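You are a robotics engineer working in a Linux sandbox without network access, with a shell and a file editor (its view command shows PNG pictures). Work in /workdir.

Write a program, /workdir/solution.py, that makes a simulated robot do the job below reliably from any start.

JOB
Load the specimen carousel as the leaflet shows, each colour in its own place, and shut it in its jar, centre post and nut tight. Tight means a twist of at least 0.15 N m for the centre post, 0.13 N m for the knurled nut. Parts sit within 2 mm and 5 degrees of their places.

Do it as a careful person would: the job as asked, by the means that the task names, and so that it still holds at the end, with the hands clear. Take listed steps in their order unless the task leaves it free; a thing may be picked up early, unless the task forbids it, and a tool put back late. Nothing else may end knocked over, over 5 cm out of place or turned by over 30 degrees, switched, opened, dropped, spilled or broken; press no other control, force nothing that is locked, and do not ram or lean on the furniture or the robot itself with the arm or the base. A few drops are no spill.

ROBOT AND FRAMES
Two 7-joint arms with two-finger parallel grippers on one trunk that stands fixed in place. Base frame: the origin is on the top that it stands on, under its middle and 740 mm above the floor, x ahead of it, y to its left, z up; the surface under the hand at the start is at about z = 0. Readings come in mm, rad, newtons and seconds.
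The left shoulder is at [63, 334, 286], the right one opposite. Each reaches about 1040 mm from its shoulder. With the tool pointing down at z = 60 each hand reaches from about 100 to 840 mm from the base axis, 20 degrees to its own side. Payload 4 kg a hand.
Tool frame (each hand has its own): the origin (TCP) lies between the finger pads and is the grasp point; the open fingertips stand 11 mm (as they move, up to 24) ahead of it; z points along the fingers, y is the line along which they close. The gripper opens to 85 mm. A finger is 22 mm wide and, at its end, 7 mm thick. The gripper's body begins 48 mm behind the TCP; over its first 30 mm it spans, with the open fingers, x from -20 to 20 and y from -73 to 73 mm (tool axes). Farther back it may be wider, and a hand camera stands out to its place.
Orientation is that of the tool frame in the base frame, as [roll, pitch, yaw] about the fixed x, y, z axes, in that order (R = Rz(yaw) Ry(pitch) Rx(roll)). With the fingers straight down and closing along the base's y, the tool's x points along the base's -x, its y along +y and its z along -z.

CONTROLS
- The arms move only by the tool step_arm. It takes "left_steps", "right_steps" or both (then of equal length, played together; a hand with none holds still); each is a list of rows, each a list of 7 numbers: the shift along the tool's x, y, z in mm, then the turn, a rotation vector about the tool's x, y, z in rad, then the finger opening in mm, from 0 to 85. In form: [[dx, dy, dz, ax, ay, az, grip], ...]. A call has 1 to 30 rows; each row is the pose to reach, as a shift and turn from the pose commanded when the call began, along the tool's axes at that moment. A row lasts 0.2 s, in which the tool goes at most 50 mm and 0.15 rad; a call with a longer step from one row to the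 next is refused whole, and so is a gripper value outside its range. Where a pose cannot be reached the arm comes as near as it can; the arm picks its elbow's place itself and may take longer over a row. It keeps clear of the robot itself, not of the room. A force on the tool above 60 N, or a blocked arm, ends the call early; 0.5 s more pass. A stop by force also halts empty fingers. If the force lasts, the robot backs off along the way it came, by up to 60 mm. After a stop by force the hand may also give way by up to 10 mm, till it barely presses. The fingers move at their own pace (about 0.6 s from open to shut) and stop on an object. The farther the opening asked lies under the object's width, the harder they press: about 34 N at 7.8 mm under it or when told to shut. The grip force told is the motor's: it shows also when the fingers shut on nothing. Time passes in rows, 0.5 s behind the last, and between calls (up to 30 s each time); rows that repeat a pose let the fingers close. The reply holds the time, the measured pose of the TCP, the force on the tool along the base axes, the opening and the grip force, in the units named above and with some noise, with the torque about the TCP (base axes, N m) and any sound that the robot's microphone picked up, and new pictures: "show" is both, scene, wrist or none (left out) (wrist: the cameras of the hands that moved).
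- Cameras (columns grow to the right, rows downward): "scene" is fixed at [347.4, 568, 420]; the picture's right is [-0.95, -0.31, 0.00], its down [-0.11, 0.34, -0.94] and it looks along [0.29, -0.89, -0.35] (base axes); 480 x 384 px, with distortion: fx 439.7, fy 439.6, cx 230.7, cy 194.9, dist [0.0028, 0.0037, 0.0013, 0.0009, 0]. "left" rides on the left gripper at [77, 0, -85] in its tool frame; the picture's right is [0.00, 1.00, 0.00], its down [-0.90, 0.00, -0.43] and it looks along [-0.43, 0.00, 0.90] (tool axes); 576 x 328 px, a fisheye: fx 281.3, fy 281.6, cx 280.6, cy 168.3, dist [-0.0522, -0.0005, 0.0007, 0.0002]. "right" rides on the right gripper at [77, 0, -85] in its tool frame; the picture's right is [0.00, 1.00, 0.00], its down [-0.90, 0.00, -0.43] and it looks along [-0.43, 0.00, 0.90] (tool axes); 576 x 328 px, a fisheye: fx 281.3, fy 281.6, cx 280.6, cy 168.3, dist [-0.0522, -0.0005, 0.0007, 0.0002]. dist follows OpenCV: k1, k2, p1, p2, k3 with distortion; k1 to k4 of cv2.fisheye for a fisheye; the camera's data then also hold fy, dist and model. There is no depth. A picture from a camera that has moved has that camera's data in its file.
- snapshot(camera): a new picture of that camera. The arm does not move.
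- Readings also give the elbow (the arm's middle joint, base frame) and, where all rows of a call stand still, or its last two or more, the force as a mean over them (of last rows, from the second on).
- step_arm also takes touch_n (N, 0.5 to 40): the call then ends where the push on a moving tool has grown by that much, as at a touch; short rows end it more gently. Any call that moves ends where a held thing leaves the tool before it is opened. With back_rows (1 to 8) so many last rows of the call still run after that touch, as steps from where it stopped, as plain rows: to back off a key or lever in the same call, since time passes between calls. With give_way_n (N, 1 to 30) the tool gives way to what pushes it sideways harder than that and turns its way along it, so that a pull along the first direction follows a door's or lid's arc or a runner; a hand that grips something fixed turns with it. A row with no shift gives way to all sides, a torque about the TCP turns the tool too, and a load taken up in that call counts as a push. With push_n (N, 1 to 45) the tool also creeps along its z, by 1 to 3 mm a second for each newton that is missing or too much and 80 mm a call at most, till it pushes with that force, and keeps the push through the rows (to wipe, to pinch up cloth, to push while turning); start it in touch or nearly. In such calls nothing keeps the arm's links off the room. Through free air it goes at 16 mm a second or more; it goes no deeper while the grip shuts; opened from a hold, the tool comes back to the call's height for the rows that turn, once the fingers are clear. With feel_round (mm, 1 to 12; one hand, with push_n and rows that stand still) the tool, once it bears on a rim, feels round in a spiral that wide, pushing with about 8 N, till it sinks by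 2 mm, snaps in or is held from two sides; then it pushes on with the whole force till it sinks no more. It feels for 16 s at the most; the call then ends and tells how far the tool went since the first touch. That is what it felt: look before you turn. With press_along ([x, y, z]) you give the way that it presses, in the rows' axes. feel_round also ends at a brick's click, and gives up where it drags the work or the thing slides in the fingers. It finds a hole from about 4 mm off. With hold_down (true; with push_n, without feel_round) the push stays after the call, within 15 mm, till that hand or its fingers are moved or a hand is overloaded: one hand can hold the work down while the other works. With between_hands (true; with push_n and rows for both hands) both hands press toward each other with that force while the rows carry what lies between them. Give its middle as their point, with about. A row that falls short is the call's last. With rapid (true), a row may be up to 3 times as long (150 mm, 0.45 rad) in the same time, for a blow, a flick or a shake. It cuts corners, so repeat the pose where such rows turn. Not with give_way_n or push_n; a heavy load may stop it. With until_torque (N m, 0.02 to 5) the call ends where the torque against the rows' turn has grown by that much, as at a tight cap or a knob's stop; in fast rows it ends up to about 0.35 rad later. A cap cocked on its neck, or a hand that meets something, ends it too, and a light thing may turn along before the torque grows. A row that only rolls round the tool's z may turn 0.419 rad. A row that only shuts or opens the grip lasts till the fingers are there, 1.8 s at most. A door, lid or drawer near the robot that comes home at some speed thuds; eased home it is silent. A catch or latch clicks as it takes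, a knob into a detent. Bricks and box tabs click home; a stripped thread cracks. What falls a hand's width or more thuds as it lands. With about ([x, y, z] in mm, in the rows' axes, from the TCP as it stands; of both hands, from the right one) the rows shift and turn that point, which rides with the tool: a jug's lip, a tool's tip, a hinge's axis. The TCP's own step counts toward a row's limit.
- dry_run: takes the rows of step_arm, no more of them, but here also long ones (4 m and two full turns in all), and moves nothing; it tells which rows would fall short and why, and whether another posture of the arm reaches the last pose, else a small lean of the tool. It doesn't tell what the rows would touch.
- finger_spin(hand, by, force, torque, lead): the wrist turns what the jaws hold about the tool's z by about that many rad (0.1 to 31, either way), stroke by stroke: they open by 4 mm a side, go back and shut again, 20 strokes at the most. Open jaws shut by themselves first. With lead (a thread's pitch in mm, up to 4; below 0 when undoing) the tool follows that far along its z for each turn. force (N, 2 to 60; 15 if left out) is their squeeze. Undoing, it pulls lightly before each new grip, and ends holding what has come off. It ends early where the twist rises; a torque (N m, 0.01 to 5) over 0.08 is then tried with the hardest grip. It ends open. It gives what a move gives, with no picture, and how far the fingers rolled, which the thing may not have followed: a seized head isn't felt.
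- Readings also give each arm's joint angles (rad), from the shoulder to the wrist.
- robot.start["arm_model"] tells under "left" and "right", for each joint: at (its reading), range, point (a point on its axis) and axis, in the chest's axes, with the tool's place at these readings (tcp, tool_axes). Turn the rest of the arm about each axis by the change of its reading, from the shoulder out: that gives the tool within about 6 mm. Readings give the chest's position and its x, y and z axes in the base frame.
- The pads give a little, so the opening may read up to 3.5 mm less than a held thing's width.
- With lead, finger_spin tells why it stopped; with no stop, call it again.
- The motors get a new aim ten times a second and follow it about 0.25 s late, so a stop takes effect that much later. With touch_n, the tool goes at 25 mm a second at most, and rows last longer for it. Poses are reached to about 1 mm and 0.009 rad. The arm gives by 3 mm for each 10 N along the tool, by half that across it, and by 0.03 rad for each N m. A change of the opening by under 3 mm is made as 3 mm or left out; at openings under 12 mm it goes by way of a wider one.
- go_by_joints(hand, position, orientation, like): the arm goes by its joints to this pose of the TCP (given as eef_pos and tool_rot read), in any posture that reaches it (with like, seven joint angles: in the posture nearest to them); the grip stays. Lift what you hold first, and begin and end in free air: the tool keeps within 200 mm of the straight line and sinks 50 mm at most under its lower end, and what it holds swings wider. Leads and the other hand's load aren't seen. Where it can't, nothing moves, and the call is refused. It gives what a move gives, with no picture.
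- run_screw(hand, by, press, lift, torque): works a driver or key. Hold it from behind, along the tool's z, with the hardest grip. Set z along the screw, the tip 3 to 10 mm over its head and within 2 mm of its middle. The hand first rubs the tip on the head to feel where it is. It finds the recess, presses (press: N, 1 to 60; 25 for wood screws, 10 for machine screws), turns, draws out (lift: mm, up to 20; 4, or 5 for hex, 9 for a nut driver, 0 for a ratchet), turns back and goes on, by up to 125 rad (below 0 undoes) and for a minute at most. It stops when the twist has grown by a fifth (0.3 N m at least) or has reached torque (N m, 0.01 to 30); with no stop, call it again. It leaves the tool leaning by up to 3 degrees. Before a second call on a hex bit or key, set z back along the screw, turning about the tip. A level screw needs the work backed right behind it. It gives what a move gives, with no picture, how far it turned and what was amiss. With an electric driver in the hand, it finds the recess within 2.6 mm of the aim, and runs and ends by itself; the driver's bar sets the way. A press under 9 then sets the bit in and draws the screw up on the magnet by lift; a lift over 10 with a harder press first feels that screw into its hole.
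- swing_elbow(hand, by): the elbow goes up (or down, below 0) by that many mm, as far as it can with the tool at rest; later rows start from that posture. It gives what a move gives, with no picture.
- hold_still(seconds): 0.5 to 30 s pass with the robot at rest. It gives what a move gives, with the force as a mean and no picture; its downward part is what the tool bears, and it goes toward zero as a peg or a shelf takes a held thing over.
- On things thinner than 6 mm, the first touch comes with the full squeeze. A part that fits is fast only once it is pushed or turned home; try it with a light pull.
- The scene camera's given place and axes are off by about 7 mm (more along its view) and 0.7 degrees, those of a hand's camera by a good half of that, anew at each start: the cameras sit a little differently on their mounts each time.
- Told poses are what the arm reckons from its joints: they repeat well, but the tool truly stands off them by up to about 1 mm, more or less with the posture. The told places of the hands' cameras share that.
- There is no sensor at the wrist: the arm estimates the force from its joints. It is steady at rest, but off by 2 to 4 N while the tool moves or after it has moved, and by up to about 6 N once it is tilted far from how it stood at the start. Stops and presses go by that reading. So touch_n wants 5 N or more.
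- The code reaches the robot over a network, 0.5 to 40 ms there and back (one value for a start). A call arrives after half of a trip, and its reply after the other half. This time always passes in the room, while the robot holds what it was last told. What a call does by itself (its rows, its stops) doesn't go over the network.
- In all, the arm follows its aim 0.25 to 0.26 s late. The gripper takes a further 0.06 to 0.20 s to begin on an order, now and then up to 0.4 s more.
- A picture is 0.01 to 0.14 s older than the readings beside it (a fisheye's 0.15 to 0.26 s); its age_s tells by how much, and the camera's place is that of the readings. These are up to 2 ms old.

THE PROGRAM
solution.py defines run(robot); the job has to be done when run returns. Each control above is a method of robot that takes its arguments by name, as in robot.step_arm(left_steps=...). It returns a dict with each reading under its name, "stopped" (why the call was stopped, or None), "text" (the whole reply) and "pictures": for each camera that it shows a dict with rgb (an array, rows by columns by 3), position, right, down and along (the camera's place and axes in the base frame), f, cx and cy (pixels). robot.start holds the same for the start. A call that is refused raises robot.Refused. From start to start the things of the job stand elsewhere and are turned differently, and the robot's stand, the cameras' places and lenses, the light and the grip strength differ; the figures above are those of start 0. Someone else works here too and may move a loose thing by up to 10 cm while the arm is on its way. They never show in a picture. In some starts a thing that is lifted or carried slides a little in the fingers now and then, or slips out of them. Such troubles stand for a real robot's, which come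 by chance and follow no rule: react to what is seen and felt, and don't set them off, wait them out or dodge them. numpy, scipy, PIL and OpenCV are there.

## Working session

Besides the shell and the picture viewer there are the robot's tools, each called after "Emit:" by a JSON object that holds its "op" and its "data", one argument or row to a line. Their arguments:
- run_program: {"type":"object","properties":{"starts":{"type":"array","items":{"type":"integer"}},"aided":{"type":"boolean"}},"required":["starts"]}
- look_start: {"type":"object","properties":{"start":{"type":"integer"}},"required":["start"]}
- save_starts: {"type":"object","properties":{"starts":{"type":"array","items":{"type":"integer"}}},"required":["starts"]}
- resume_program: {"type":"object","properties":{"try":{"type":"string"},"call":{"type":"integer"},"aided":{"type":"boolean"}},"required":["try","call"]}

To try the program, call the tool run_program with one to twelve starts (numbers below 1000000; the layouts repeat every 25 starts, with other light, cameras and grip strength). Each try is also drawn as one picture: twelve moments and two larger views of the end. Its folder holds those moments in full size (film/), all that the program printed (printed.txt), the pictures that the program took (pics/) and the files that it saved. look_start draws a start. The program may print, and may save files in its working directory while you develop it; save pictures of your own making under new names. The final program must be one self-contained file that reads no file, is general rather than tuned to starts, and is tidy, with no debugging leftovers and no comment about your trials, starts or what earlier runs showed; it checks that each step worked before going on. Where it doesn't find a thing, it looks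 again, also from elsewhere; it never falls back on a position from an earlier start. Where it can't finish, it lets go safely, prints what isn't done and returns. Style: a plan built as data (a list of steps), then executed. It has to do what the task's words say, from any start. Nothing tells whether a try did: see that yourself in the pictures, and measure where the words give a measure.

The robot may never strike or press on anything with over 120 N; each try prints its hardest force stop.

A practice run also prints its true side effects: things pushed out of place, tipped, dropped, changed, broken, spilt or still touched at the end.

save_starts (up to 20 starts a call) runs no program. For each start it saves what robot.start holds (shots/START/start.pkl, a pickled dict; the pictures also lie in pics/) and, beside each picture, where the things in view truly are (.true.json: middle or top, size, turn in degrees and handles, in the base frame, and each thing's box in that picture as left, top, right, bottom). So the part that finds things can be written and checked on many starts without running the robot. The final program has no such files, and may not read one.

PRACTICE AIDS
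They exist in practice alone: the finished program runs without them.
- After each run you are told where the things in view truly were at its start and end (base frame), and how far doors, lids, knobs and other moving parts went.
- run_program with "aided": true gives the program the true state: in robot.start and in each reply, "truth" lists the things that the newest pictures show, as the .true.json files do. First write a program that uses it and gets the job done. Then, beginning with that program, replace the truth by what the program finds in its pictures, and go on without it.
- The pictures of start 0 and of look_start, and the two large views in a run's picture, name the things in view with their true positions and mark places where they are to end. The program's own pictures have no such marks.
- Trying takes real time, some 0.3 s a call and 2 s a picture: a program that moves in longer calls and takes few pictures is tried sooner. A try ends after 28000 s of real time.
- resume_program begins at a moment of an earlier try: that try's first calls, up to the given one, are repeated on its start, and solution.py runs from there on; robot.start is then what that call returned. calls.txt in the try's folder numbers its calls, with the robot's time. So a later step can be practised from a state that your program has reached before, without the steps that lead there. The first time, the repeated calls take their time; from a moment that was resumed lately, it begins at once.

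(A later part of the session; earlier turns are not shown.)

```bash
cd /workdir; cat src/b_see.py
```

```text
# ---------------------------------------------------------------- pictures


class Camera:
    """The hand's fisheye: its lens, its place on the tool and the colour it gives the bench."""

    def __init__(self, picture, tool):
        self.focal = np.array([picture["f"], picture["fy"]])
        self.middle = np.array([picture["cx"], picture["cy"]])
        self.bend = np.r_[picture["dist"][::-1], 1.0]
        axes = Rotation.from_matrix(np.column_stack([picture[name] for name in ("right", "down", "along")]))
        self.mount = np.linalg.inv(tool) @ pose_of(picture["position"], axes.as_matrix())
        self.grey = np.full(3, 140, np.float32)
        rows, columns = picture["rgb"].shape[:2]
        self.field = np.zeros((rows, columns), np.uint8)
        cv2.circle(self.field, tuple(int(v) for v in self.middle), int(0.485 * columns), 1, -1)
        self.field[:2] = self.field[-2:] = 0

    def pixels(self, points):
        off_axis = np.maximum(np.hypot(points[..., 0], points[..., 1]), 1e-9)
        angle = np.minimum(np.arctan2(off_axis, points[..., 2]), 1.6)
        scale = angle * np.polyval(self.bend, angle ** 2) / off_axis
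        return points[..., :2] * scale[..., None] * self.focal + self.middle

    def clear_of_fingers(self, opening):
        mask = self.field.copy()
        for block in finger_blocks(opening):
            edges = np.linspace(block[:, None], block[None], 4).reshape(-1, 3)
            hull = cv2.convexHull(self.pixels(moved(np.linalg.inv(self.mount), edges)).round().astype(np.int32))
            cv2.fillConvexPoly(mask, hull, 0)
        return mask


def sample(image, pixels, method=cv2.INTER_LINEAR):
    grid = pixels.astype(np.float32).reshape(-1, pixels.shape[-2], 2)
    return cv2.remap(image, grid, None, method).reshape(pixels.shape[:-1] + image.shape[2:])


class View:
    """One picture, with the pose of the tool when it was taken."""

    def __init__(self, camera, rgb, tool, opening):
        self.camera, self.rgb, self.tool, self.opening = camera, rgb, tool, opening

    @cached_property
    def image(self):
        """The colours, scaled so that the bench is (1, 1, 1)."""
        return self.rgb.astype(np.float32) / self.camera.grey

    @cached_property
    def slopes(self):
        smooth = cv2.GaussianBlur(self.image, (0, 0), 0.8)
        return [cv2.Sobel(smooth, -1, *order, scale=1 / 8) for order in ((1, 0), (0, 1))]

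    @cached_property
    def clear(self):
        return self.camera.clear_of_fingers(self.opening)

    @property
    def eye(self):
        return self.tool @ self.camera.mount

    def project(self, points):
        return self.camera.pixels(moved(np.linalg.inv(self.eye), points))

    def sees(self, pixels):
        return sample(self.clear, pixels, cv2.INTER_NEAREST) > 0

    def across(self, points, directions):
        """Where an edge lies in the picture, and the direction across it there."""
        pixels = self.project(points)
        along = unit(self.project(points + 0.1 * directions) - pixels)
        return pixels, np.column_stack([along[:, 1], -along[:, 0]])

    def level(self, xs, ys, height):
        """The picture as a map of a level plane, indexed [x, y], and where the map is valid."""
        pixels = self.project(np.stack(np.broadcast_arrays(xs[:, None], ys[None], height), -1))
        return sample(self.image, pixels), self.sees(pixels)

    def colours(self, points):
        pixels = self.project(points)
        return sample(self.image, pixels)[self.sees(pixels)]


def redness(colours):
    return (colours[..., 0] - colours[..., 1]) / (colours[..., 0] + colours[..., 1] + 0.5)


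@dataclass
class Trace:
    """What a picture shows along an expected edge."""
    view: View
    points: np.ndarray      # the model points whose edge was found
    pixels: np.ndarray
    normals: np.ndarray
    sought: int             # how many model points were in sight

    def misfit(self, pose):
        return ((self.view.project(moved(pose, self.points)) - self.pixels) * self.normals).sum(1)


def trace(view, pose, points, directions, reach, sort="edge"):
    """Look across an expected line, up to reach pixels, for an edge or for the middle of a red stripe."""
    pixels, normals = view.across(moved(pose, points), directions @ pose[:3, :3].T)
    offsets = np.arange(-reach - 2, reach + 2.01, 0.25)
    lines = pixels[:, None] + offsets[:, None] * normals[:, None]
    if not len(lines):
        return Trace(view, points, pixels, normals, 0)
    colours = sample(view.image, lines)
    if sort == "stripe":
        strength, least = gaussian_filter1d(redness(colours), 3, axis=1), 0.06
    else:
        strength, least = 4 * np.linalg.norm(gaussian_filter1d(colours, 2, axis=1, order=1), axis=2), 0.035
    offsets, strength = offsets[7:-7], strength[:, 7:-7]
    before, at, after = strength[:, :-2], strength[:, 1:-1], strength[:, 2:]
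    peaks = np.where((at >= before) & (at >= after), at, 0)
    best = np.arange(len(lines)), (peaks * np.exp(-0.7 * (offsets[1:-1] / reach) ** 2)).argmax(1)
    shift = (before[best] - after[best]) / (2 * (before[best] + after[best] - 2 * at[best]) - 1e-9)
    found = pixels + (offsets[1:-1][best[1]] + 0.25 * np.clip(shift, -1, 1))[:, None] * normals
    in_sight = view.sees(lines).all(1)
    good = in_sight & (peaks[best] > least)
    return Trace(view, points[good], found[good], normals[good], int(in_sight.sum()))


def shifted(pose, change, axes=np.eye(3)):
    """The pose after a shift along, and a turn about, the given axes."""
    return pose_of(pose[:3, 3] + axes @ change[:3], turn(axes @ change[3:]) @ pose[:3, :3])


def settle(tracer, pose, leeway, reaches, axes=np.eye(3)):
    """Fit a pose to what tracer(pose, reach) finds; leeway tells how far each of its six values may stray.

    Returns the pose and the share of the lines in sight that the pictures bear out."""
    basis = np.diag(leeway)[:, np.array(leeway) > 0]
    values = np.zeros(basis.shape[1])

    def misfits(trial):
        at = shifted(pose, basis @ trial, axes)
        return np.concatenate([t.misfit(at) for t in traces])

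    for reach in reaches:
        traces = tracer(shifted(pose, basis @ values, axes), reach)
        for _ in range(3):
            errors = misfits(values)
            slopes = np.column_stack([(misfits(values + step) - errors) / 1e-3 for step in 1e-3 * np.eye(len(values))])
            weights = 1 / (1 + (errors / (0.3 * reach)) ** 2)
            values = values - np.linalg.solve(slopes.T @ (weights[:, None] * slopes) + np.eye(len(values)),
                                              slopes.T @ (weights * errors) + values)
    borne_out = (np.abs(misfits(values)) < 0.9).sum() / max(sum(t.sought for t in traces), 25)
    return shifted(pose, basis @ values, axes), borne_out


def outline_from(view, shape, pose):
    return outline(shape, moved(np.linalg.inv(pose), view.eye[:3, 3]))


def best_shift(views, shape, pose, shifts):
    """The pose under the one of the shifts that lays the shape's outline best on the pictures' edges, and its score."""
    total, count = np.zeros(len(shifts)), np.zeros(len(shifts))
    for view in views:
        points, directions = outline_from(view, shape, pose)
        points = moved(pose, points)
        normals = view.across(points, directions @ pose[:3, :3].T)[1]
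        pixels = view.project(points + shifts[:, None])
        strength = np.linalg.norm(sum(sample(slope, pixels) * normals[:, [k]] for k, slope in enumerate(view.slopes)), axis=2)
        in_sight = view.sees(pixels)
        total += (in_sight * strength / (strength + 0.1)).sum(1)
        count += in_sight.sum(1)
    scores = total / (count + 20)
    return pose_of(pose[:3, 3] + shifts[scores.argmax()], pose[:3, :3]), scores.max()


def grid(span, step, first=np.eye(3)[0], second=np.eye(3)[1]):
    values = np.arange(-span, span + step / 2, step)
    return (values[:, None, None] * first + values[None, :, None] * second).reshape(-1, 3)


def shape_tracer(views, shape):
    return lambda pose, reach: [trace(view, pose, *outline_from(view, shape, pose), reach) for view in views]


def fit_resting(views, shape, pose, span, swing=0.06):
    """Measure where a part rests whose level is known and, if it leans, which way it points."""
    pose = best_shift(views, shape, pose, grid(span, 0.5))[0]
    if abs(pose[2, 2]) > 0.98:
        return settle(shape_tracer(views, shape), pose, (3, 3, 0, 0, 0, 0), (1.5, 1.25))
    return settle(shape_tracer(views, shape), pose, (3, 3, 0, 0, 0.02, swing), (2, 1.5, 1.25), turn(heading_of(pose) * UP))


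# ---------------------------------------------------------------- the base and the plate


def seal_traces(views, pose, reach, occluders=()):
    traces = []
    for view in views:
        points, directions = circle(*SEAL)
        shows = in_the_open(view, moved(pose, points), occluders)
        traces.append(trace(view, pose, points[shows], directions[shows], reach, "stripe"))
    return traces


def in_the_open(view, points, occluders):
    """Which points are not hidden by one of the (shape, pose) pairs."""
    shows = np.ones(len(points), bool)
    for shape, pose in occluders:
        inverse = np.linalg.inv(pose)
        drums = [(radius + 1.5, bottom, top + 1) for radius, bottom, top in shape.drums]
        shows &= ~hidden(drums, moved(inverse, points), moved(inverse, view.eye[:3, 3]))
    return shows


def plate_traces(views, pose, reach, occluders=(), lift=0):
    """The rim of the plate, which lies lift above the pose, and the red ring round its key hole, on the x axis."""
    radius, _, top = SHAPES["plate"].drums[0]
    ring, ring_directions = circle(KEY_RING, lift + top)
    lines = [(*circle(radius, lift + top), "edge"), (ring + (KEY_CIRCLE, 0, 0), ring_directions, "stripe")]
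    traces = []
    for view in views:
        for points, directions, sort in lines:
            shows = in_the_open(view, moved(pose, points), occluders)
            traces.append(trace(view, pose, points[shows], directions[shows], reach, sort))
    return traces


def key_bearing(views, centre, mark):
    """The bearing about centre at which the red mark, given as points about its own middle, shows best."""
    bearings = np.radians(np.arange(0, 360, 0.5))
    total, count = np.zeros(len(bearings)), np.zeros(len(bearings))
    for view in views:
        pixels = view.project(centre + polar(KEY_CIRCLE, bearings)[:, None] + mark)
        in_sight = view.sees(pixels)
        total += (redness(sample(view.image, pixels)) * in_sight).sum(1)
        count += in_sight.sum(1)
    red = total / (count + 0.1 * len(mark))
    excess = np.maximum(red - (red.max() + np.median(red)) / 2, 0)
    excess *= np.abs(wrapped(bearings - bearings[red.argmax()])) < 0.2
    return np.angle(excess @ np.exp(1j * bearings)), red.max() - np.median(red)


def key_pin_bearing(views, centre):
    mark = np.concatenate([circle(2.2, height)[0] for height in np.linspace(PLATE_SEAT + 1, KEY_PIN_TOP, 5)])
    return key_bearing(views, centre, mark)


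def key_hole_bearing(views, centre):
    return key_bearing(views, centre, circle(KEY_RING, SHAPES["plate"].drums[0][2])[0])


def hole_near(view, spot):
    """Where the plate's dark pin hole near the spot lies, or None if it doesn't show."""
    xs, ys = (np.arange(-4, 4.1, 0.25) + c for c in spot[:2])
    image, valid = view.level(xs, ys, spot[2] - HOLE_SHADE)
    grey = image.mean(2)
    dark = np.maximum((np.median(grey) + grey.min()) / 2 - grey, 0)
    if not valid.all() or grey.min() > 0.6 * np.median(grey) or dark[1:-1, 1:-1].sum() < 0.98 * dark.sum():
        return None
    return np.array([dark.sum(1) @ xs / dark.sum(), dark.sum(0) @ ys / dark.sum(), spot[2]])


def ring_kernel(radius, blur=1.0):
    offsets = np.arange(-int(radius + 3 * blur), int(radius + 3 * blur) + 1)
    spots = offsets[:, None] + 1j * offsets[None]
    weights = np.exp(-0.5 * ((np.abs(spots) - radius) / blur) ** 2)
    return (weights / weights.sum()).astype(np.float32), np.angle(spots)


def convolved(image, kernel):
    return cv2.filter2D(image.astype(np.float32), -1, kernel.astype(np.float32), borderType=cv2.BORDER_CONSTANT)


def find_seal(views, centre, span):
    """The middle of the base, by its red ring, and how well that shows."""
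    xs, ys = (np.arange(c - span - 100, c + span + 100) for c in centre[:2])
    kernel = ring_kernel(SEAL[0])[0]
    best, place = 0, None
    for view in views:
        image, valid = view.level(xs, ys, SEAL[1])
        red = redness(image)
        stripe = np.clip(cv2.GaussianBlur(red, (0, 0), 1.5) - cv2.GaussianBlur(red, (0, 0), 6), 0, 0.04) * valid
        score = convolved(stripe / 0.04, kernel)
        i, j = np.unravel_index(score.argmax(), score.shape)
        if score[i, j] > best:
            best, place = score[i, j], np.array([xs[i], ys[j], 0])
    return place, best


def bench_colour(views, base):
    around = np.concatenate([circle(radius, 0)[0] for radius in range(115, 160, 5)]) + base
    raw = []
    for view in views:
        pixels = view.project(around)
        raw.append(sample(view.rgb, pixels)[view.sees(pixels)])
    return np.median(np.concatenate(raw), axis=0).astype(np.float32)


def calibrate(views, base):
    """Correct the camera's place on the tool from pictures of the base's red ring.

    Returns the middle of the base and the share of the ring that the pictures bear out."""
    camera = views[0].camera
    given, leeway = camera.mount, np.array([4, 4, 4, 0.007, 0.007, 0.007])

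    def adopt(values):
        camera.mount = given @ shifted(np.eye(4), values[:6] * leeway)
        return pose_of(base + np.r_[values[6:], 0])

    def misfits(values):
        pose = adopt(values)
        return np.concatenate([t.misfit(pose) for t in traces] + [values[:6]])

    values = np.zeros(8)
    for reach in (14, 8, 4, 2, 2):
        traces = seal_traces(views, adopt(values), reach)
        values = least_squares(misfits, values, loss="soft_l1", f_scale=0.4).x
    borne_out = min((np.abs(t.misfit(adopt(values))) < 1).sum() / max(t.sought, 1) for t in traces if t.sought > 30)
    return adopt(values)[:3, 3], borne_out
```

```bash
cd /workdir; cat src/c_find.py src/d_arm.py
```

```text
# ---------------------------------------------------------------- telling the parts apart

# hue in degrees with its leeway, then the ranges of saturation and of brightness (the bench has 1)
PAINTS = {
    "yellow": (54, 12, (0.45, 1), (0.6, 9)), "orange": (25, 11, (0.45, 1), (0.6, 9)),
    "red": (3, 11, (0.45, 1), (0.5, 9)), "pink": (345, 14, (0.15, 0.45), (0.8, 9)),
    "purple": (283, 20, (0.3, 1), (0.4, 9)), "blue": (228, 18, (0.3, 1), (0.4, 9)),
    "teal": (178, 18, (0.3, 1), (0.5, 9)), "green": (125, 22, (0.25, 1), (0.4, 9)),
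    "brass": (46, 11, (0.3, 1), (0.5, 9)), "copper": (27, 13, (0.22, 1), (0.5, 9)),
    "white": (0, 999, (0, 0.13), (0.95, 9)), "black": (0, 999, (0, 0.15), (0, 0.7)),
    "bench": (0, 999, (0, 0.07), (0.6, 1.4)), "grey": (0, 999, (0, 0.1), (0, 9)),
}


def tint(colours):
    """Hue, saturation and brightness of a patch; highlights have little say in it."""
    chroma = colours @ np.exp(2j * np.pi / 3 * np.arange(3))
    brightness = colours.max(1)
    return (np.degrees(np.angle(chroma.sum())) % 360,
            np.percentile(np.abs(chroma) / (brightness + 0.1), 70), np.median(brightness))


def within(value, low, high, fade):
    return np.exp(-(max(low - value, value - high, 0) / fade) ** 2)


def paint_match(colours, paint):
    if len(colours) < 8:
        return 0
    hue, saturation, brightness = tint(colours)
    wanted, leeway, saturations, brightnesses = PAINTS[paint]
    off = abs((hue - wanted + 180) % 360 - 180)
    return (within(off, 0, leeway / 2, leeway) * within(saturation, *saturations, 0.06)
            * within(brightness, *brightnesses, 0.15))


def colours_at(views, shape, pose, points):
    """The colours at those of the points, given in the part's frame, that the part doesn't hide."""
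    found = [np.zeros((0, 3))]
    for view in views:
        shows = ~hidden(shape.drums, points, moved(np.linalg.inv(pose), view.eye[:3, 3]))
        if shows.any():
            found.append(view.colours(moved(pose, points[shows])))
    return np.concatenate(found)


def coat_match(views, shape, paint, pose):
    """How well the part's face and the wall below it, or else its underside, show its paint."""
    inner, outer, height = shape.face
    depth = height - next(bottom for _, bottom, top in shape.drums if top == height)
    rings = [(radius, height) for radius in np.linspace(inner + 1, outer - 1, 3)]
    rings += [(outer, height - share * depth) for share in (0.2, 0.4, 0.6)]
    if pose[2, 2] < -0.9:
        rings, paint = [(outer - 1, 0)], "white" if shape is SHAPES["stub"] else paint
    return paint_match(colours_at(views, shape, pose, np.concatenate([circle(*ring, 3)[0] for ring in rings])), paint)


def ground_match(views, shape, spot):
    """How much the surface round a part looks like one that it may rest on."""
    around = colours_at(views, shape, pose_of(spot), circle(shape.radius + 6, 0, 2)[0])
    if len(around) < 8:
        return 0
    return paint_match(np.tile(np.median(around, axis=0), (8, 1)), "bench" if spot[2] < 5 else "grey")


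def circle_map(view, xs, ys, radius, height, blur):
    """For each spot of a level plane, how much of a circle about it runs along edges, and how much is in sight."""
    image, valid = view.level(xs, ys, height)
    image = cv2.GaussianBlur(image, (0, 0), 0.8)
    slope = cv2.Sobel(image, -1, 0, 1, scale=1 / 8) + 1j * cv2.Sobel(image, -1, 1, 0, scale=1 / 8)
    lie = (slope ** 2).sum(2) / ((np.abs(slope) ** 2).sum(2) + 0.015 ** 2) * valid
    weights, angles = ring_kernel(radius, blur)
    return (convolved(lie.real, weights * np.cos(2 * angles)) + convolved(lie.imag, weights * np.sin(2 * angles)),
            convolved(valid, weights))


def candidates(views, rings, centre, span, blur=1.0):
    """Spots within span of centre, and on its level, over which the (radius, height) rings show, each with a score."""
    reach = int(span + rings[0][0] + 4)
    xs, ys = (np.arange(-reach, reach + 1) + c for c in centre[:2])
    maps = [circle_map(view, xs, ys, radius, centre[2] + height, blur) for view in views for radius, height in rings]
    score = sum(m[0] for m in maps) / (sum(m[1] for m in maps) + 0.2 * len(rings))
    peaks = np.argwhere((score == maximum_filter(score, 9)) & (score > 0.2 / blur))
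    found = [(score[i, j], np.array([xs[i], ys[j], centre[2]])) for i, j in peaks]
    return [(score, spot) for score, spot in found if np.abs(spot - centre).max() <= span]


def standing_candidates(views, shape, centre, span):
    return candidates(views, [shape.face[1:], *(mark for mark in shape.marks if mark[1])], centre, span)


def fallen_candidates(views, shape, centre, span):
    return candidates(views, [(0.85 * shape.radius, 0.8 * min(shape.radius, shape.top))], centre, span, 2.0)


def standing_sightings(views, shape, paint, spots):
    """The poses at these spots that suit a standing part of this shape and paint, each with its merit."""
    found = []
    for spot in spots:
        if (len(found) < 12 and coat_match(views, shape, paint, pose_of(spot)) > 0.3
                and ground_match(views, shape, spot) > 0.3):
            pose, share = fit_resting(views, shape, pose_of(spot), 2)
            found.append((share * coat_match(views, shape, paint, pose) * ground_match(views, shape, pose[:3, 3]), pose))
    return found


def fallen_sightings(views, shape, paint, spot):
    """The poses in which a part may have fallen over near the spot, each with its merit.

    A pose that accounts for more edges than the upright one has the greater merit."""
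    def edges(pose):
        return sum(len(outline_from(view, shape, pose)[0]) for view in views)

    found, ground = [], ground_match(views, shape, spot)
    for rest in (rest for rest in shape.rests if rest and ground > 0.3):
        headings = np.radians(np.arange(0, 360, 15)) if rest < 180 else [0]
        guesses = [best_shift(views, shape, resting(shape, spot, np.radians(rest), heading), grid(4, 1))
                   for heading in headings]
        for _, guess in best_first((score * coat_match(views, shape, paint, pose), pose) for pose, score in guesses)[:2]:
            pose, share = fit_resting(views, shape, guess, 0.5, 0.3)
            weight = np.sqrt(edges(pose) / edges(pose_of(spot)))
            found.append((share * weight * coat_match(views, shape, paint, pose) * ground, pose))
    return found


# ---------------------------------------------------------------- the arm
#
# The fingers always close along a level line, so five numbers, a "stance", tell how the tool stands:
# x, y, z, the heading of its camera side, and the tilt of the fingers toward that heading.

WRIST_TO_TCP = 310
NEAREST, REACH = 265, 718           # from the shoulder to the wrist, with some bend of the elbow to spare
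GIVE = 0.35                         # mm that the arm gives for each newton
OPEN, SHUT = 85, 0


class Trouble(Exception):
    """A step didn't go as planned and has to be begun again."""


def tool_pose(stance):
    return pose_of(stance[:3], turn(stance[3] * UP) @ turn([0, -stance[4], 0]) @ np.diag([1, -1, -1]))


def stance_with(point, spot, heading, tilt):
    """The stance at which a point of the tool frame lies at the spot."""
    return np.r_[spot - moved(tool_pose([0, 0, 0, heading, tilt]), point), heading, tilt]


def displaced(stance, shift):
    return stance + np.r_[shift, 0, 0]


def raised(stance, height):
    return displaced(stance, height * UP)


def backed_off(stance, length):
    return displaced(stance, -length * tool_pose(stance)[:3, 2])


def between(start, goal, stride, swing=0.14):
    """Stances from start, which is left out, to goal."""
    change = goal - start
    count = int(max(np.linalg.norm(change[:3]) / stride, np.linalg.norm(change[3:]) / swing) + 0.999) or 1
    return [start + change * (k + 1) / count for k in range(count)]


def along(start, corners, stride, swing=0.14):
    return [stance for pair in zip([start, *corners], corners) for stance in between(*pair, stride, swing)]


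def slack_taken_up(stance):
    """Corners that end at stance with every joint turning the same way each time, so that its play repeats."""
    return [displaced(stance, (0, 2.5, 9)), raised(stance, 4), stance]


def number_after(words, text):
    found = re.search(words + r" *(-?\d+\.?\d*)", text)
    return float(found[1]) if found else 0.0


class Arm:
    """One arm: what it last reported, and the pose that it was last told to take."""

    def __init__(self, robot, side):
        self.robot, self.side, self.grip = robot, side, OPEN
        chest = pose_of(robot.start["chest position"], np.transpose(robot.start["chest axes"]))
        self.shoulder = moved(chest, robot.start["arm_model"][side]["point"][1])
        self.note(robot.start)

    def note(self, reply, aim=None):
        def reading(name):
            return np.array(reply[f"{self.side}_{name}"], float)

        self.reply, self.stopped = reply, reply["stopped"]
        self.pose = pose_of(reading("eef_pos"), Rotation.from_euler("xyz", reading("tool_rot")).as_matrix())
        self.width, self.roll = float(reading("width")), reading("joint angles")[6]
        self.aim = self.pose if aim is None else aim

    def true_up(self):
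        """In free air the tool stands where it was told to, so let the one inform the other."""
        shift = (self.pose - self.aim)[:3, 3]
        twist = Rotation.from_matrix(self.pose[:3, :3] @ self.aim[:3, :3].T).as_rotvec()
        share = 1 if np.linalg.norm(shift) > 2.5 or np.linalg.norm(twist) > 0.02 else 0.25
        self.aim = shifted(self.aim, share * np.r_[shift, twist])

    def stance_of(self, pose):
        about = self.bearing(pose[:3, 3]) + self.roll
        heading = about + wrapped(np.arctan2(pose[0, 1], -pose[1, 1]) - about)
        return np.r_[pose[:3, 3], heading, np.arctan2(pose[2, 0], -pose[2, 2])]

    @property
    def stance(self):
        return self.stance_of(self.aim)

    def bearing(self, position):
        """The heading at which the wrist's last joint is in the middle of its range."""
        return np.arctan2(position[1] - self.shoulder[1], position[0] - self.shoulder[0])

    def wrist(self, stance):
        return backed_off(stance, WRIST_TO_TCP)[:3] - self.shoulder

    def reaches(self, stance):
        """Whether the arm can take the stance with its wrist in range and without letting its elbow down outward."""
        swing, tilt = stance[3] - self.bearing(stance[:3]), stance[4]
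        return (abs(swing) < 2.6 - 0.8 * abs(tilt) and swing * tilt < 0.6
                and NEAREST < np.linalg.norm(self.wrist(stance)) <= REACH)

    def within_reach(self, stance):
        wrist = self.wrist(stance)
        excess = np.hypot(*wrist[:2]) - np.sqrt(max(REACH ** 2 - wrist[2] ** 2, 0))
        return displaced(stance, -max(excess, 0) * unit(np.r_[wrist[:2], 0]))

    def play(self, stances, grip=None, **options):
        """Go through the stances, a row each; tell whether the arm came to the end."""
        self.grip = self.grip if grip is None else grip
        for first in range(0, len(stances), 30):
            poses = [tool_pose(stance) for stance in stances[first:first + 30]]
            steps = [np.linalg.inv(self.aim) @ pose for pose in poses]
            rows = [[*step[:3, 3].tolist(), *Rotation.from_matrix(step[:3, :3]).as_rotvec().tolist(), float(self.grip)]
                    for step in steps]
            last = first + 30 >= len(stances)
            asked = {name: value for name, value in options.items() if last or name != "show"}
            start = self.aim
            self.note(self.robot.step_arm(**{f"{self.side}_steps": rows}, **asked), poses[-1])
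            if self.stopped:
                self.aim = self.left_at([start, *poses]) if "row's line" in self.stopped else self.pose
                return False
        return True

    def left_at(self, poses):
        """The pose on the rows' line that lies nearest to the tool."""
        line = np.concatenate([np.linspace(*pair, 20) for pair in zip(poses, poses[1:])])
        nearest = line[(np.linalg.norm(line[:, :3, 3] - self.pose[:3, 3], axis=1)
                        + 30 * np.linalg.norm(line[:, :3, :3] - self.pose[:3, :3], axis=(1, 2))).argmin()]
        return pose_of(nearest[:3, 3], Rotation.from_matrix(nearest[:3, :3]).as_matrix())

    def move(self, *corners, stride=40, **options):
        return self.play(along(self.stance, corners, stride), **options)

    def jaws(self, grip):
        self.grip = grip
        self.note(self.robot.step_arm(**{f"{self.side}_steps": [[0, 0, 0, 0, 0, 0, float(grip)]]}), self.aim)

    def feel_round(self, force):
        """Press straight down, feeling round for the way in, and then let the push off."""
        down = (-UP @ self.aim[:3, :3]).tolist()
        still = [[0, 0, 0, 0, 0, 0, float(self.grip)]] * 5
        self.note(self.robot.step_arm(**{f"{self.side}_steps": still}, push_n=force, press_along=down, feel_round=4))
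        if not self.stopped:
            self.aim = shifted(self.pose, np.r_[-GIVE * force * UP, 0, 0, 0])
            self.move(self.stance_of(self.pose))

    def spin(self, by, force, torque, pitch):
        """Turn what is between the fingers along its thread; tell how far the fingers rolled."""
        self.note(self.robot.finger_spin(hand=self.side, by=by, force=force, torque=torque, lead=pitch * np.sign(by)))
        self.grip = self.width
        return abs(number_after("fingers rolled:", self.reply["text"]))

    def go_by_joints(self, stance, posture):
        pose = tool_pose(stance)
        self.note(self.robot.go_by_joints(hand=self.side, position=pose[:3, 3].tolist(), like=list(posture),
                                          orientation=Rotation.from_matrix(pose[:3, :3]).as_euler("xyz").tolist()))


@lru_cache(maxsize=None)
def hand_points(opening):
    """Points on the fingers, the gripper's body, its camera and the wrist, in the tool frame."""
    points = []
    for block in finger_blocks(opening):
        profile = block[:len(block) // 2]
        for corner, following in zip(profile, np.roll(profile, 1, axis=0)):
            edge = np.linspace(corner, following, int(np.linalg.norm(following - corner) / 5) + 2)[1:]
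            points += [edge * (share, 1, 1) for share in np.linspace(-1, 1, 5)]
    body = ((8, -48), (18, -48), (32, -70), (45, -85), (45, -130), (50, -220), (50, -WRIST_TO_TCP))
    points += [circle(radius, height, 6)[0] for radius, height in body]
    points.append(grid(25, 6.25) + (77, 0, -68))
    return np.concatenate(points)


@lru_cache(maxsize=None)
def part_points(shape):
    """Points on a part's surface, in its own frame."""
    return np.concatenate([circle(radius, height, 4, 60)[0] for radius, bottom, top in shape.drums
                           for height in np.linspace(bottom, top, 2 + int((top - bottom) / 15))])
```

```bash
cd /workdir; cat src/e_bench.py src/f_hand.py
```

```text
# ---------------------------------------------------------------- what stands on the bench


@dataclass(eq=False)
class Part:
    name: str
    kind: str
    paint: str
    pose: np.ndarray = None         # None while it isn't known
    seat: np.ndarray = None         # its pose on the carousel, once it sits there
    last_seen: np.ndarray = None

    @property
    def shape(self):
        return SHAPES[self.kind]

    def lose(self):
        if self.pose is not None:
            self.last_seen = self.pose[:3, 3]
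        self.pose = self.seat = None


def gap_to(shape, pose, points):
    """The least distance from the points to a part; below 0 if one lies inside it."""
    local = moved(np.linalg.inv(pose), points)
    radial, height = np.hypot(local[:, 0], local[:, 1]), local[:, 2]
    gaps = []
    for radius, bottom, top in shape.drums:
        beside, beyond = radial - radius, np.maximum(bottom - height, height - top)
        gaps.append(np.where((beside > 0) & (beyond > 0), np.hypot(beside, beyond), np.maximum(beside, beyond)).min())
    return min(gaps)


class Bench:
    """What is known of the things on the bench. The base's x axis points at its key pin."""

    def __init__(self, parts):
        self.parts = parts
        self.base = Part("base", "base", "black")
        self.rack = []          # the poses of its holes
        self.free_top = []      # spots at which things stood: the top is bare between them

    def things(self, *without):
        known = [part for part in (self.base, *self.parts) if part.pose is not None and part not in without]
        return [(part.shape, part.pose) for part in known] + [(SHAPES["rack"], hole) for hole in self.rack]

    def put_base(self, pose):
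        self.base.pose = pose
        for part in self.parts:
            if part.seat is not None:
                part.pose = pose @ part.seat

    def gaps(self, points, *without):
        """The distances from the points to those things that are near them."""
        low, high = points.min(0) - 30, points.max(0) + 30
        return np.array([30] + [gap_to(shape, pose, points) for shape, pose in self.things(*without)
                                if np.all(pose[:3, 3] + max(shape.radius, shape.top) > low)
                                and np.all(pose[:3, 3] - shape.radius < high)])

    def level_at(self, spot, margin, *without):
        """The height of the highest face within margin of the spot."""
        return max([0] + [pose[2, 3] + top for shape, pose in self.things(*without) for radius, _, top in shape.drums
                          if np.hypot(*(spot - pose[:3, 3])[:2]) < radius + margin])

    def levels(self):
        """The heights of the faces that are wide enough for a part to stand on."""
        return sorted({0, RACK_TOP} | {round(pose[2, 3] + top) for shape, pose in self.things()
                                       for radius, _, top in shape.drums if radius > 50})

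    def may_stand(self, part, spot):
        level = self.level_at(spot, part.shape.face[1] / 2, part)
        return abs(level - spot[2]) < 2 or (part.kind, spot[2], level) == ("stub", RACK_TOP, 0)

    def spot(self, parts, views, centre, span, levels):
        """Look in the pictures for these parts, all of one kind, and note where they stand."""
        shape = parts[0].shape
        spots = [spot for level in levels for spot in candidates(views, shape, np.r_[centre[:2], level], span)]
        for part in parts:
            found = sightings(views, shape, part.paint, [spot for spot in spots if self.may_stand(part, spot) and (part.kind != "stub" or spot[1] > -280)])
            log("spot", part.name, [(round(q, 2), p[:3, 3].round()) for q, p in found[:2]])  # dev
            if found and found[0][0] > 0.55:
                part.pose = found[0][1]
                if part.kind == "stub" and part.pose[2, 3] == RACK_TOP:
                    self.rack.append(pose_of(part.pose[:3, 3] * (1, 1, 0)))
                self.free_top.append(part.pose[:2, 3])

    def bare_spots(self, part):
        """Spots on the bare top with room for the part."""
        hull = cv2.convexHull(np.float32(self.free_top))
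        spots = grid(450, 15) + self.base.pose[:3, 3] * (1, 1, 0)
        return [spot for spot in spots if cv2.pointPolygonTest(hull, tuple(spot[:2]), False) > 0
                and self.level_at(spot, part.shape.radius + 18, part) == 0]


# ---------------------------------------------------------------- looking, taking and putting down

LOOK_GAP = 45           # the hand looks at a part from this far off before it takes it
CAMERA_TILT = 0.445     # with this tilt the camera looks straight down
SURVEY = [(440, -170, 450), (520, -40, 300), (660, -360, 380), (880, -400, 320)]
LOOKOUTS = [(x, y, 390) for x in (300, 500, 700, 900) for y in (-600, -350, -100, 120)]


def grasp_stance(part, heading, tilt):
    """The stance at which the fingers hold a standing part. Tilted pads hold it near their lower corner."""
    crossing = min(9, 23 * tilt)
    axes = tool_pose([0, 0, 0, heading, tilt])[:3, :3]
    on_axis = part.pose[:3, 3] + (part.shape.tips + (11 - crossing) * np.sin(tilt)) * UP
    return np.r_[on_axis - axes @ (-crossing, 0, tip_lead(part.shape.width)), heading, tilt]


class Hand:
    """The working arm with its camera, and the part that it holds."""

    def __init__(self, robot, bench):
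        self.arm, self.bench = Arm(robot, "right"), bench
        self.camera = Camera(robot.start["pictures"]["right"], self.arm.pose)
        self.held, self.hold = None, None       # hold: the held part's pose in the tool frame

    # -------- moving

    def points_at(self, stance, opening):
        points = hand_points(round(opening))
        if self.held:
            points = np.concatenate([points, moved(self.hold, part_points(self.held.shape))])
        return moved(tool_pose(stance), points)

    def crowding(self, stances, opening, part):
        """How hard the things round the part hem the hand in at these stances; infinite if it would hit one."""
        points = np.concatenate([moved(tool_pose(stance), hand_points(round(opening))) for stance in stances])
        gaps = self.bench.gaps(points, part)
        return np.inf if min(gaps.min(), points[:, 2].min()) < 0.3 else (np.maximum(7 - gaps, 0) ** 2).sum() / 10

    def route(self, goal, opening):
        """Corners that lead to goal over the things on the way."""
        start = self.arm.stance
        least = max(start[2], goal[2], 0 if self.held else 85)
        for height in np.arange(least, least + 200, 8):
            corners = [self.arm.within_reach(raised(end, height - end[2])) for end in (start, goal)]
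            clouds = (self.points_at(stance, opening) for stance in [corners[0], *between(*corners, 15)])
            if all(min(self.bench.gaps(cloud, self.held).min(), cloud[:, 2].min()) > 12 for cloud in clouds):
                break
        return [raised(start, min(height - start[2], 30)), *corners]

    def travel(self, *ending, grip=None):
        """Go over the things on the way and through the last corners; return the view from there."""
        opening = self.arm.width if self.held else max(self.arm.width, grip or 0)
        lift, *corners = self.route(ending[0], opening)
        stances = along(self.arm.stance, [lift], 20) + along(lift, [*corners, *ending], 40)
        return self.go([self.arm.within_reach(stance) for stance in stances], grip)

    def go(self, stances, grip=None):
        """Go through the stances and return the view from the last."""
        arrived = self.arm.play(stances + stances[-1:], grip, show="wrist")
        self.check_grip()
        self.arm.true_up()
        if not arrived or np.linalg.norm(self.arm.pose[:3, 3] - stances[-1][:3]) > 15:
            raise Trouble(f"the arm didn't get where it was sent ({self.arm.stopped})")
        return View(self.camera, self.arm.reply["pictures"]["right"]["rgb"], self.arm.pose, self.arm.width)

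    def lookout(self, spot):
        """The stance at which the camera, at that spot, looks straight down."""
        stance = np.r_[spot, 0, CAMERA_TILT]
        return self.arm.within_reach(displaced(stance, -tool_pose(stance)[:3, :3] @ self.camera.mount[:3, 3]))

    def look_round(self, near):
        """Views from over a place, and then from ever farther off."""
        spots = sorted(LOOKOUTS, key=lambda spot: np.hypot(*(spot - near)[:2]))
        for spot in [np.r_[near[:2], 280], *spots]:
            yield self.travel(self.lookout(spot), grip=None if self.held else OPEN)

    # -------- finding

    def search(self, part):
        near = self.bench.base.pose[:3, 3] if part.last_seen is None else part.last_seen
        for view in self.look_round(near):
            self.bench.spot([part], [view], view.eye[:3, 3], 260, self.bench.levels())
            if part.pose is not None:
                return
        raise Trouble(f"the {part.name} is nowhere to be seen")

    def measure(self, part, view, span=6):
        """Measure a part that stands close by; tell whether it is there."""
        pose, share = fit_standing([view], part.shape, part.pose, span)
        if part.kind == "plate":
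            pose[:3, :3] = turn(key_hole_bearing([view], pose[:3, 3])[0] * UP)
            pose, share = settle(lambda at, reach: plate_traces([view], at, reach), pose, (2, 2, 0, 0, 0, 0.05), (2, 1.5))
        match = paint_match(coat([view], part.shape, pose), part.paint)
        log("measure", part.name, "shift", pose[:3, 3] - part.pose[:3, 3], "share %.2f paint %.2f" % (share, match))  # dev
        if share > 0.45 and match > 0.3:
            part.pose = pose
            return True
        return False

    # -------- taking

    def choose_grasp(self, part, turn_to_come=0.0):
        """The heading, tilt and opening at which the part is best taken."""
        bearing, choices = self.arm.bearing(part.pose[:3, 3]), []
        for offset in np.radians(np.arange(-120, 121, 10)):
            stances = (grasp_stance(part, bearing + offset, tilt) for tilt in np.radians(np.arange(0, 56, 2)))
            grasp = next((stance for stance in stances if self.arm.reaches(stance)
                          and self.arm.reaches(raised(stance, LOOK_GAP))), None)
            if grasp is None or abs(offset + turn_to_come) > 2.2:
                continue
            way = [grasp, raised(grasp, 15), *(backed_off(grasp, gap) for gap in (15, 30, LOOK_GAP))]
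            for spare, price in ((12, 0), (6, 1)):
                opening = part.shape.width + spare
                cost = price + 0.5 * abs(offset) + 8 * grasp[4] + 2 * (grasp[4] > 0) + self.crowding(way, opening, part)
                choices.append((cost, grasp[3], grasp[4], opening))
        if not choices or min(choices)[0] == np.inf:
            part.lose()
            raise Trouble(f"there is no room to take the {part.name}")
        return min(choices)[1:]

    def take(self, part, yaw_to_come=None):
        """Look at the part from close by and grip it."""
        for _ in range(5):
            if part.pose is None:
                self.search(part)
            expected = part.pose
            turn_to_come = 0 if yaw_to_come is None else wrapped(yaw_to_come - yaw_of(expected))
            heading, tilt, opening = self.choose_grasp(part, turn_to_come)
            view = self.travel(backed_off(grasp_stance(part, heading, tilt), LOOK_GAP), grip=opening)
            if not self.measure(part, view):
                part.lose()
            elif np.linalg.norm(part.pose[:3, 3] - expected[:3, 3]) < 4 and abs(yaw_of(np.linalg.inv(expected) @ part.pose)) < 0.5:
                break
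        else:
            raise Trouble(f"the {part.name} doesn't stay where it is seen")
        grasp = grasp_stance(part, heading, tilt)
        self.arm.move(backed_off(grasp, LOOK_GAP - 10), grasp, stride=5, touch_n=8)
        if np.linalg.norm(self.arm.pose[:3, 3] - grasp[:3]) > 3:
            raise Trouble(f"the fingers met something on their way to the {part.name}")
        self.arm.jaws(SHUT)
        if not -3.5 < self.arm.width - part.shape.width < 2:
            self.arm.jaws(opening)
            raise Trouble(f"the fingers didn't shut on the {part.name}")
        self.held, self.hold = part, np.linalg.inv(self.arm.pose) @ part.pose
        self.hold[1, 3], part.seat = 0, None

    def check_grip(self):
        part = self.held
        if part and (self.arm.width < part.shape.width - 4 or "left the tool" in (self.arm.stopped or "")):
            part.pose, self.held = self.arm.pose @ self.hold, None
            part.lose()
            raise Trouble(f"the {part.name} slipped out of the fingers")

    def check_hold(self, view):
        """Measure how the held part sits in the fingers."""
        part, axes = self.held, view.tool[:3, :3]
        expected = view.tool @ self.hold
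        pose = best_shift([view], part.shape, expected, grid(3, 0.5, axes[:, 0], 0.2 * axes[:, 1]))
        pose, share = settle(shape_tracer([view], part.shape), pose, (2, 0.5, 0, 0, 0, 0), (1.5, 1.25), axes, expected)
        free, free_share = settle(shape_tracer([view], part.shape), pose, (2, 0.5, 2, 0.02, 0.1, 0), (3, 1.5, 1.25), axes, expected)  # dev
        log("hold", part.name, self.hold[:3, 3], "shift", (pose - expected)[:3, 3] @ axes, "%.2f" % share, "free", (free - expected)[:3, 3] @ axes,  # dev
            np.degrees(Rotation.from_matrix(free[:3, :3] @ expected[:3, :3].T).as_rotvec() @ axes), "%.2f" % free_share)  # dev
        if share > 0.4:
            self.hold = np.linalg.inv(view.tool) @ pose

    # -------- putting down

    @property
    def hold_tilt(self):
        """The tilt of the tool at which the held part is upright."""
        return np.arctan2(self.hold[0, 2], -self.hold[2, 2])

    def release_stance(self, position, heading):
        axes = tool_pose([0, 0, 0, heading, self.hold_tilt])[:3, :3]
        return np.r_[position - axes @ self.hold[:3, 3], heading, self.hold_tilt]

    def choose_release(self, positions, costs):
        """The position and the heading at which the held part is best put down."""
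        choices = [(np.inf, 0, 0)]
        for index in np.argsort(costs):
            if costs[index] >= min(choices)[0]:
                break
            bearing = self.arm.bearing(positions[index])
            for offset in np.radians(np.arange(-120, 121, 10) if self.hold_tilt < 0.3 else np.arange(-50, 51, 10)):
                stance = self.release_stance(positions[index], bearing + offset)
                if self.arm.reaches(stance) and self.arm.reaches(raised(stance, LOOK_GAP)):
                    crowding = self.crowding([stance, raised(stance, 15), raised(stance, 30)], self.held.shape.width + 8, self.held)
                    choices.append((costs[index] + 0.5 * abs(offset) + crowding, index, stance[3]))
        cost, index, heading = min(choices)
        if cost == np.inf:
            raise Trouble(f"there is no room to put the {self.held.name} down")
        return positions[index], heading

    def lower(self, goal, entry):
        """Bring the held part down till it touches, slowly from entry mm above goal on; tell how far above goal it is."""
        aimed = displaced(goal, (self.arm.aim - self.arm.pose)[:3, 3] * (1, 1, 0))
        corners = slack_taken_up(raised(aimed, entry + 2))
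        stances = along(self.arm.stance, corners, 5) + between(corners[-1], raised(aimed, -3.5), 2.5)
        self.arm.play(stances, touch_n=7)
        self.check_grip()
        log("lower", self.held.name, self.arm.pose[:3, 3] - goal[:3], "comp", aimed[:2] - goal[:2])  # dev
        return self.arm.pose[2, 3] - goal[2]

    def insert(self, goal, entry, depth):
        """Lower the held part; if it stops more than depth above goal, feel for the way in. Tell whether it went in."""
        if self.lower(goal, entry) > depth:
            self.arm.press(10, feel_round=4)
            self.check_grip()
            self.arm.move(self.arm.stance_of(self.arm.pose))
            log("felt", self.arm.pose[:3, 3] - goal[:3])  # dev
        return self.arm.pose[2, 3] - goal[2] <= depth

    def let_go(self, pose):
        """Open the fingers a little and rise; return the view from there."""
        part, self.held = self.held, None
        part.pose = pose
        self.arm.jaws(part.shape.width + 8)
        return self.rise()

    def rise(self):
        start = self.arm.stance
        return self.go([self.arm.within_reach(stance) for stance in between(start, raised(start, LOOK_GAP), 15)])

    def set_aside(self):
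        """Put the held part on a bare spot from which it can be taken with the fingers straight down."""
        part, here = self.held, self.arm.pose[:3, 3]
        spots = [spot for spot in self.bench.bare_spots(part)
                 if self.arm.reaches(np.r_[spot + (part.shape.top + 24 + LOOK_GAP + 25) * UP, 0, 0])]
        spot, heading = self.choose_release(spots, [np.linalg.norm(spot - here) / 50 for spot in spots])
        self.check_hold(self.travel(raised(self.release_stance(spot, heading), 15)))
        self.lower(self.release_stance(spot, heading), 1)
        pose = self.arm.pose @ self.hold
        self.let_go(pose_of(pose[:3, 3] * (1, 1, 0), turn(yaw_of(pose) * UP)))
```

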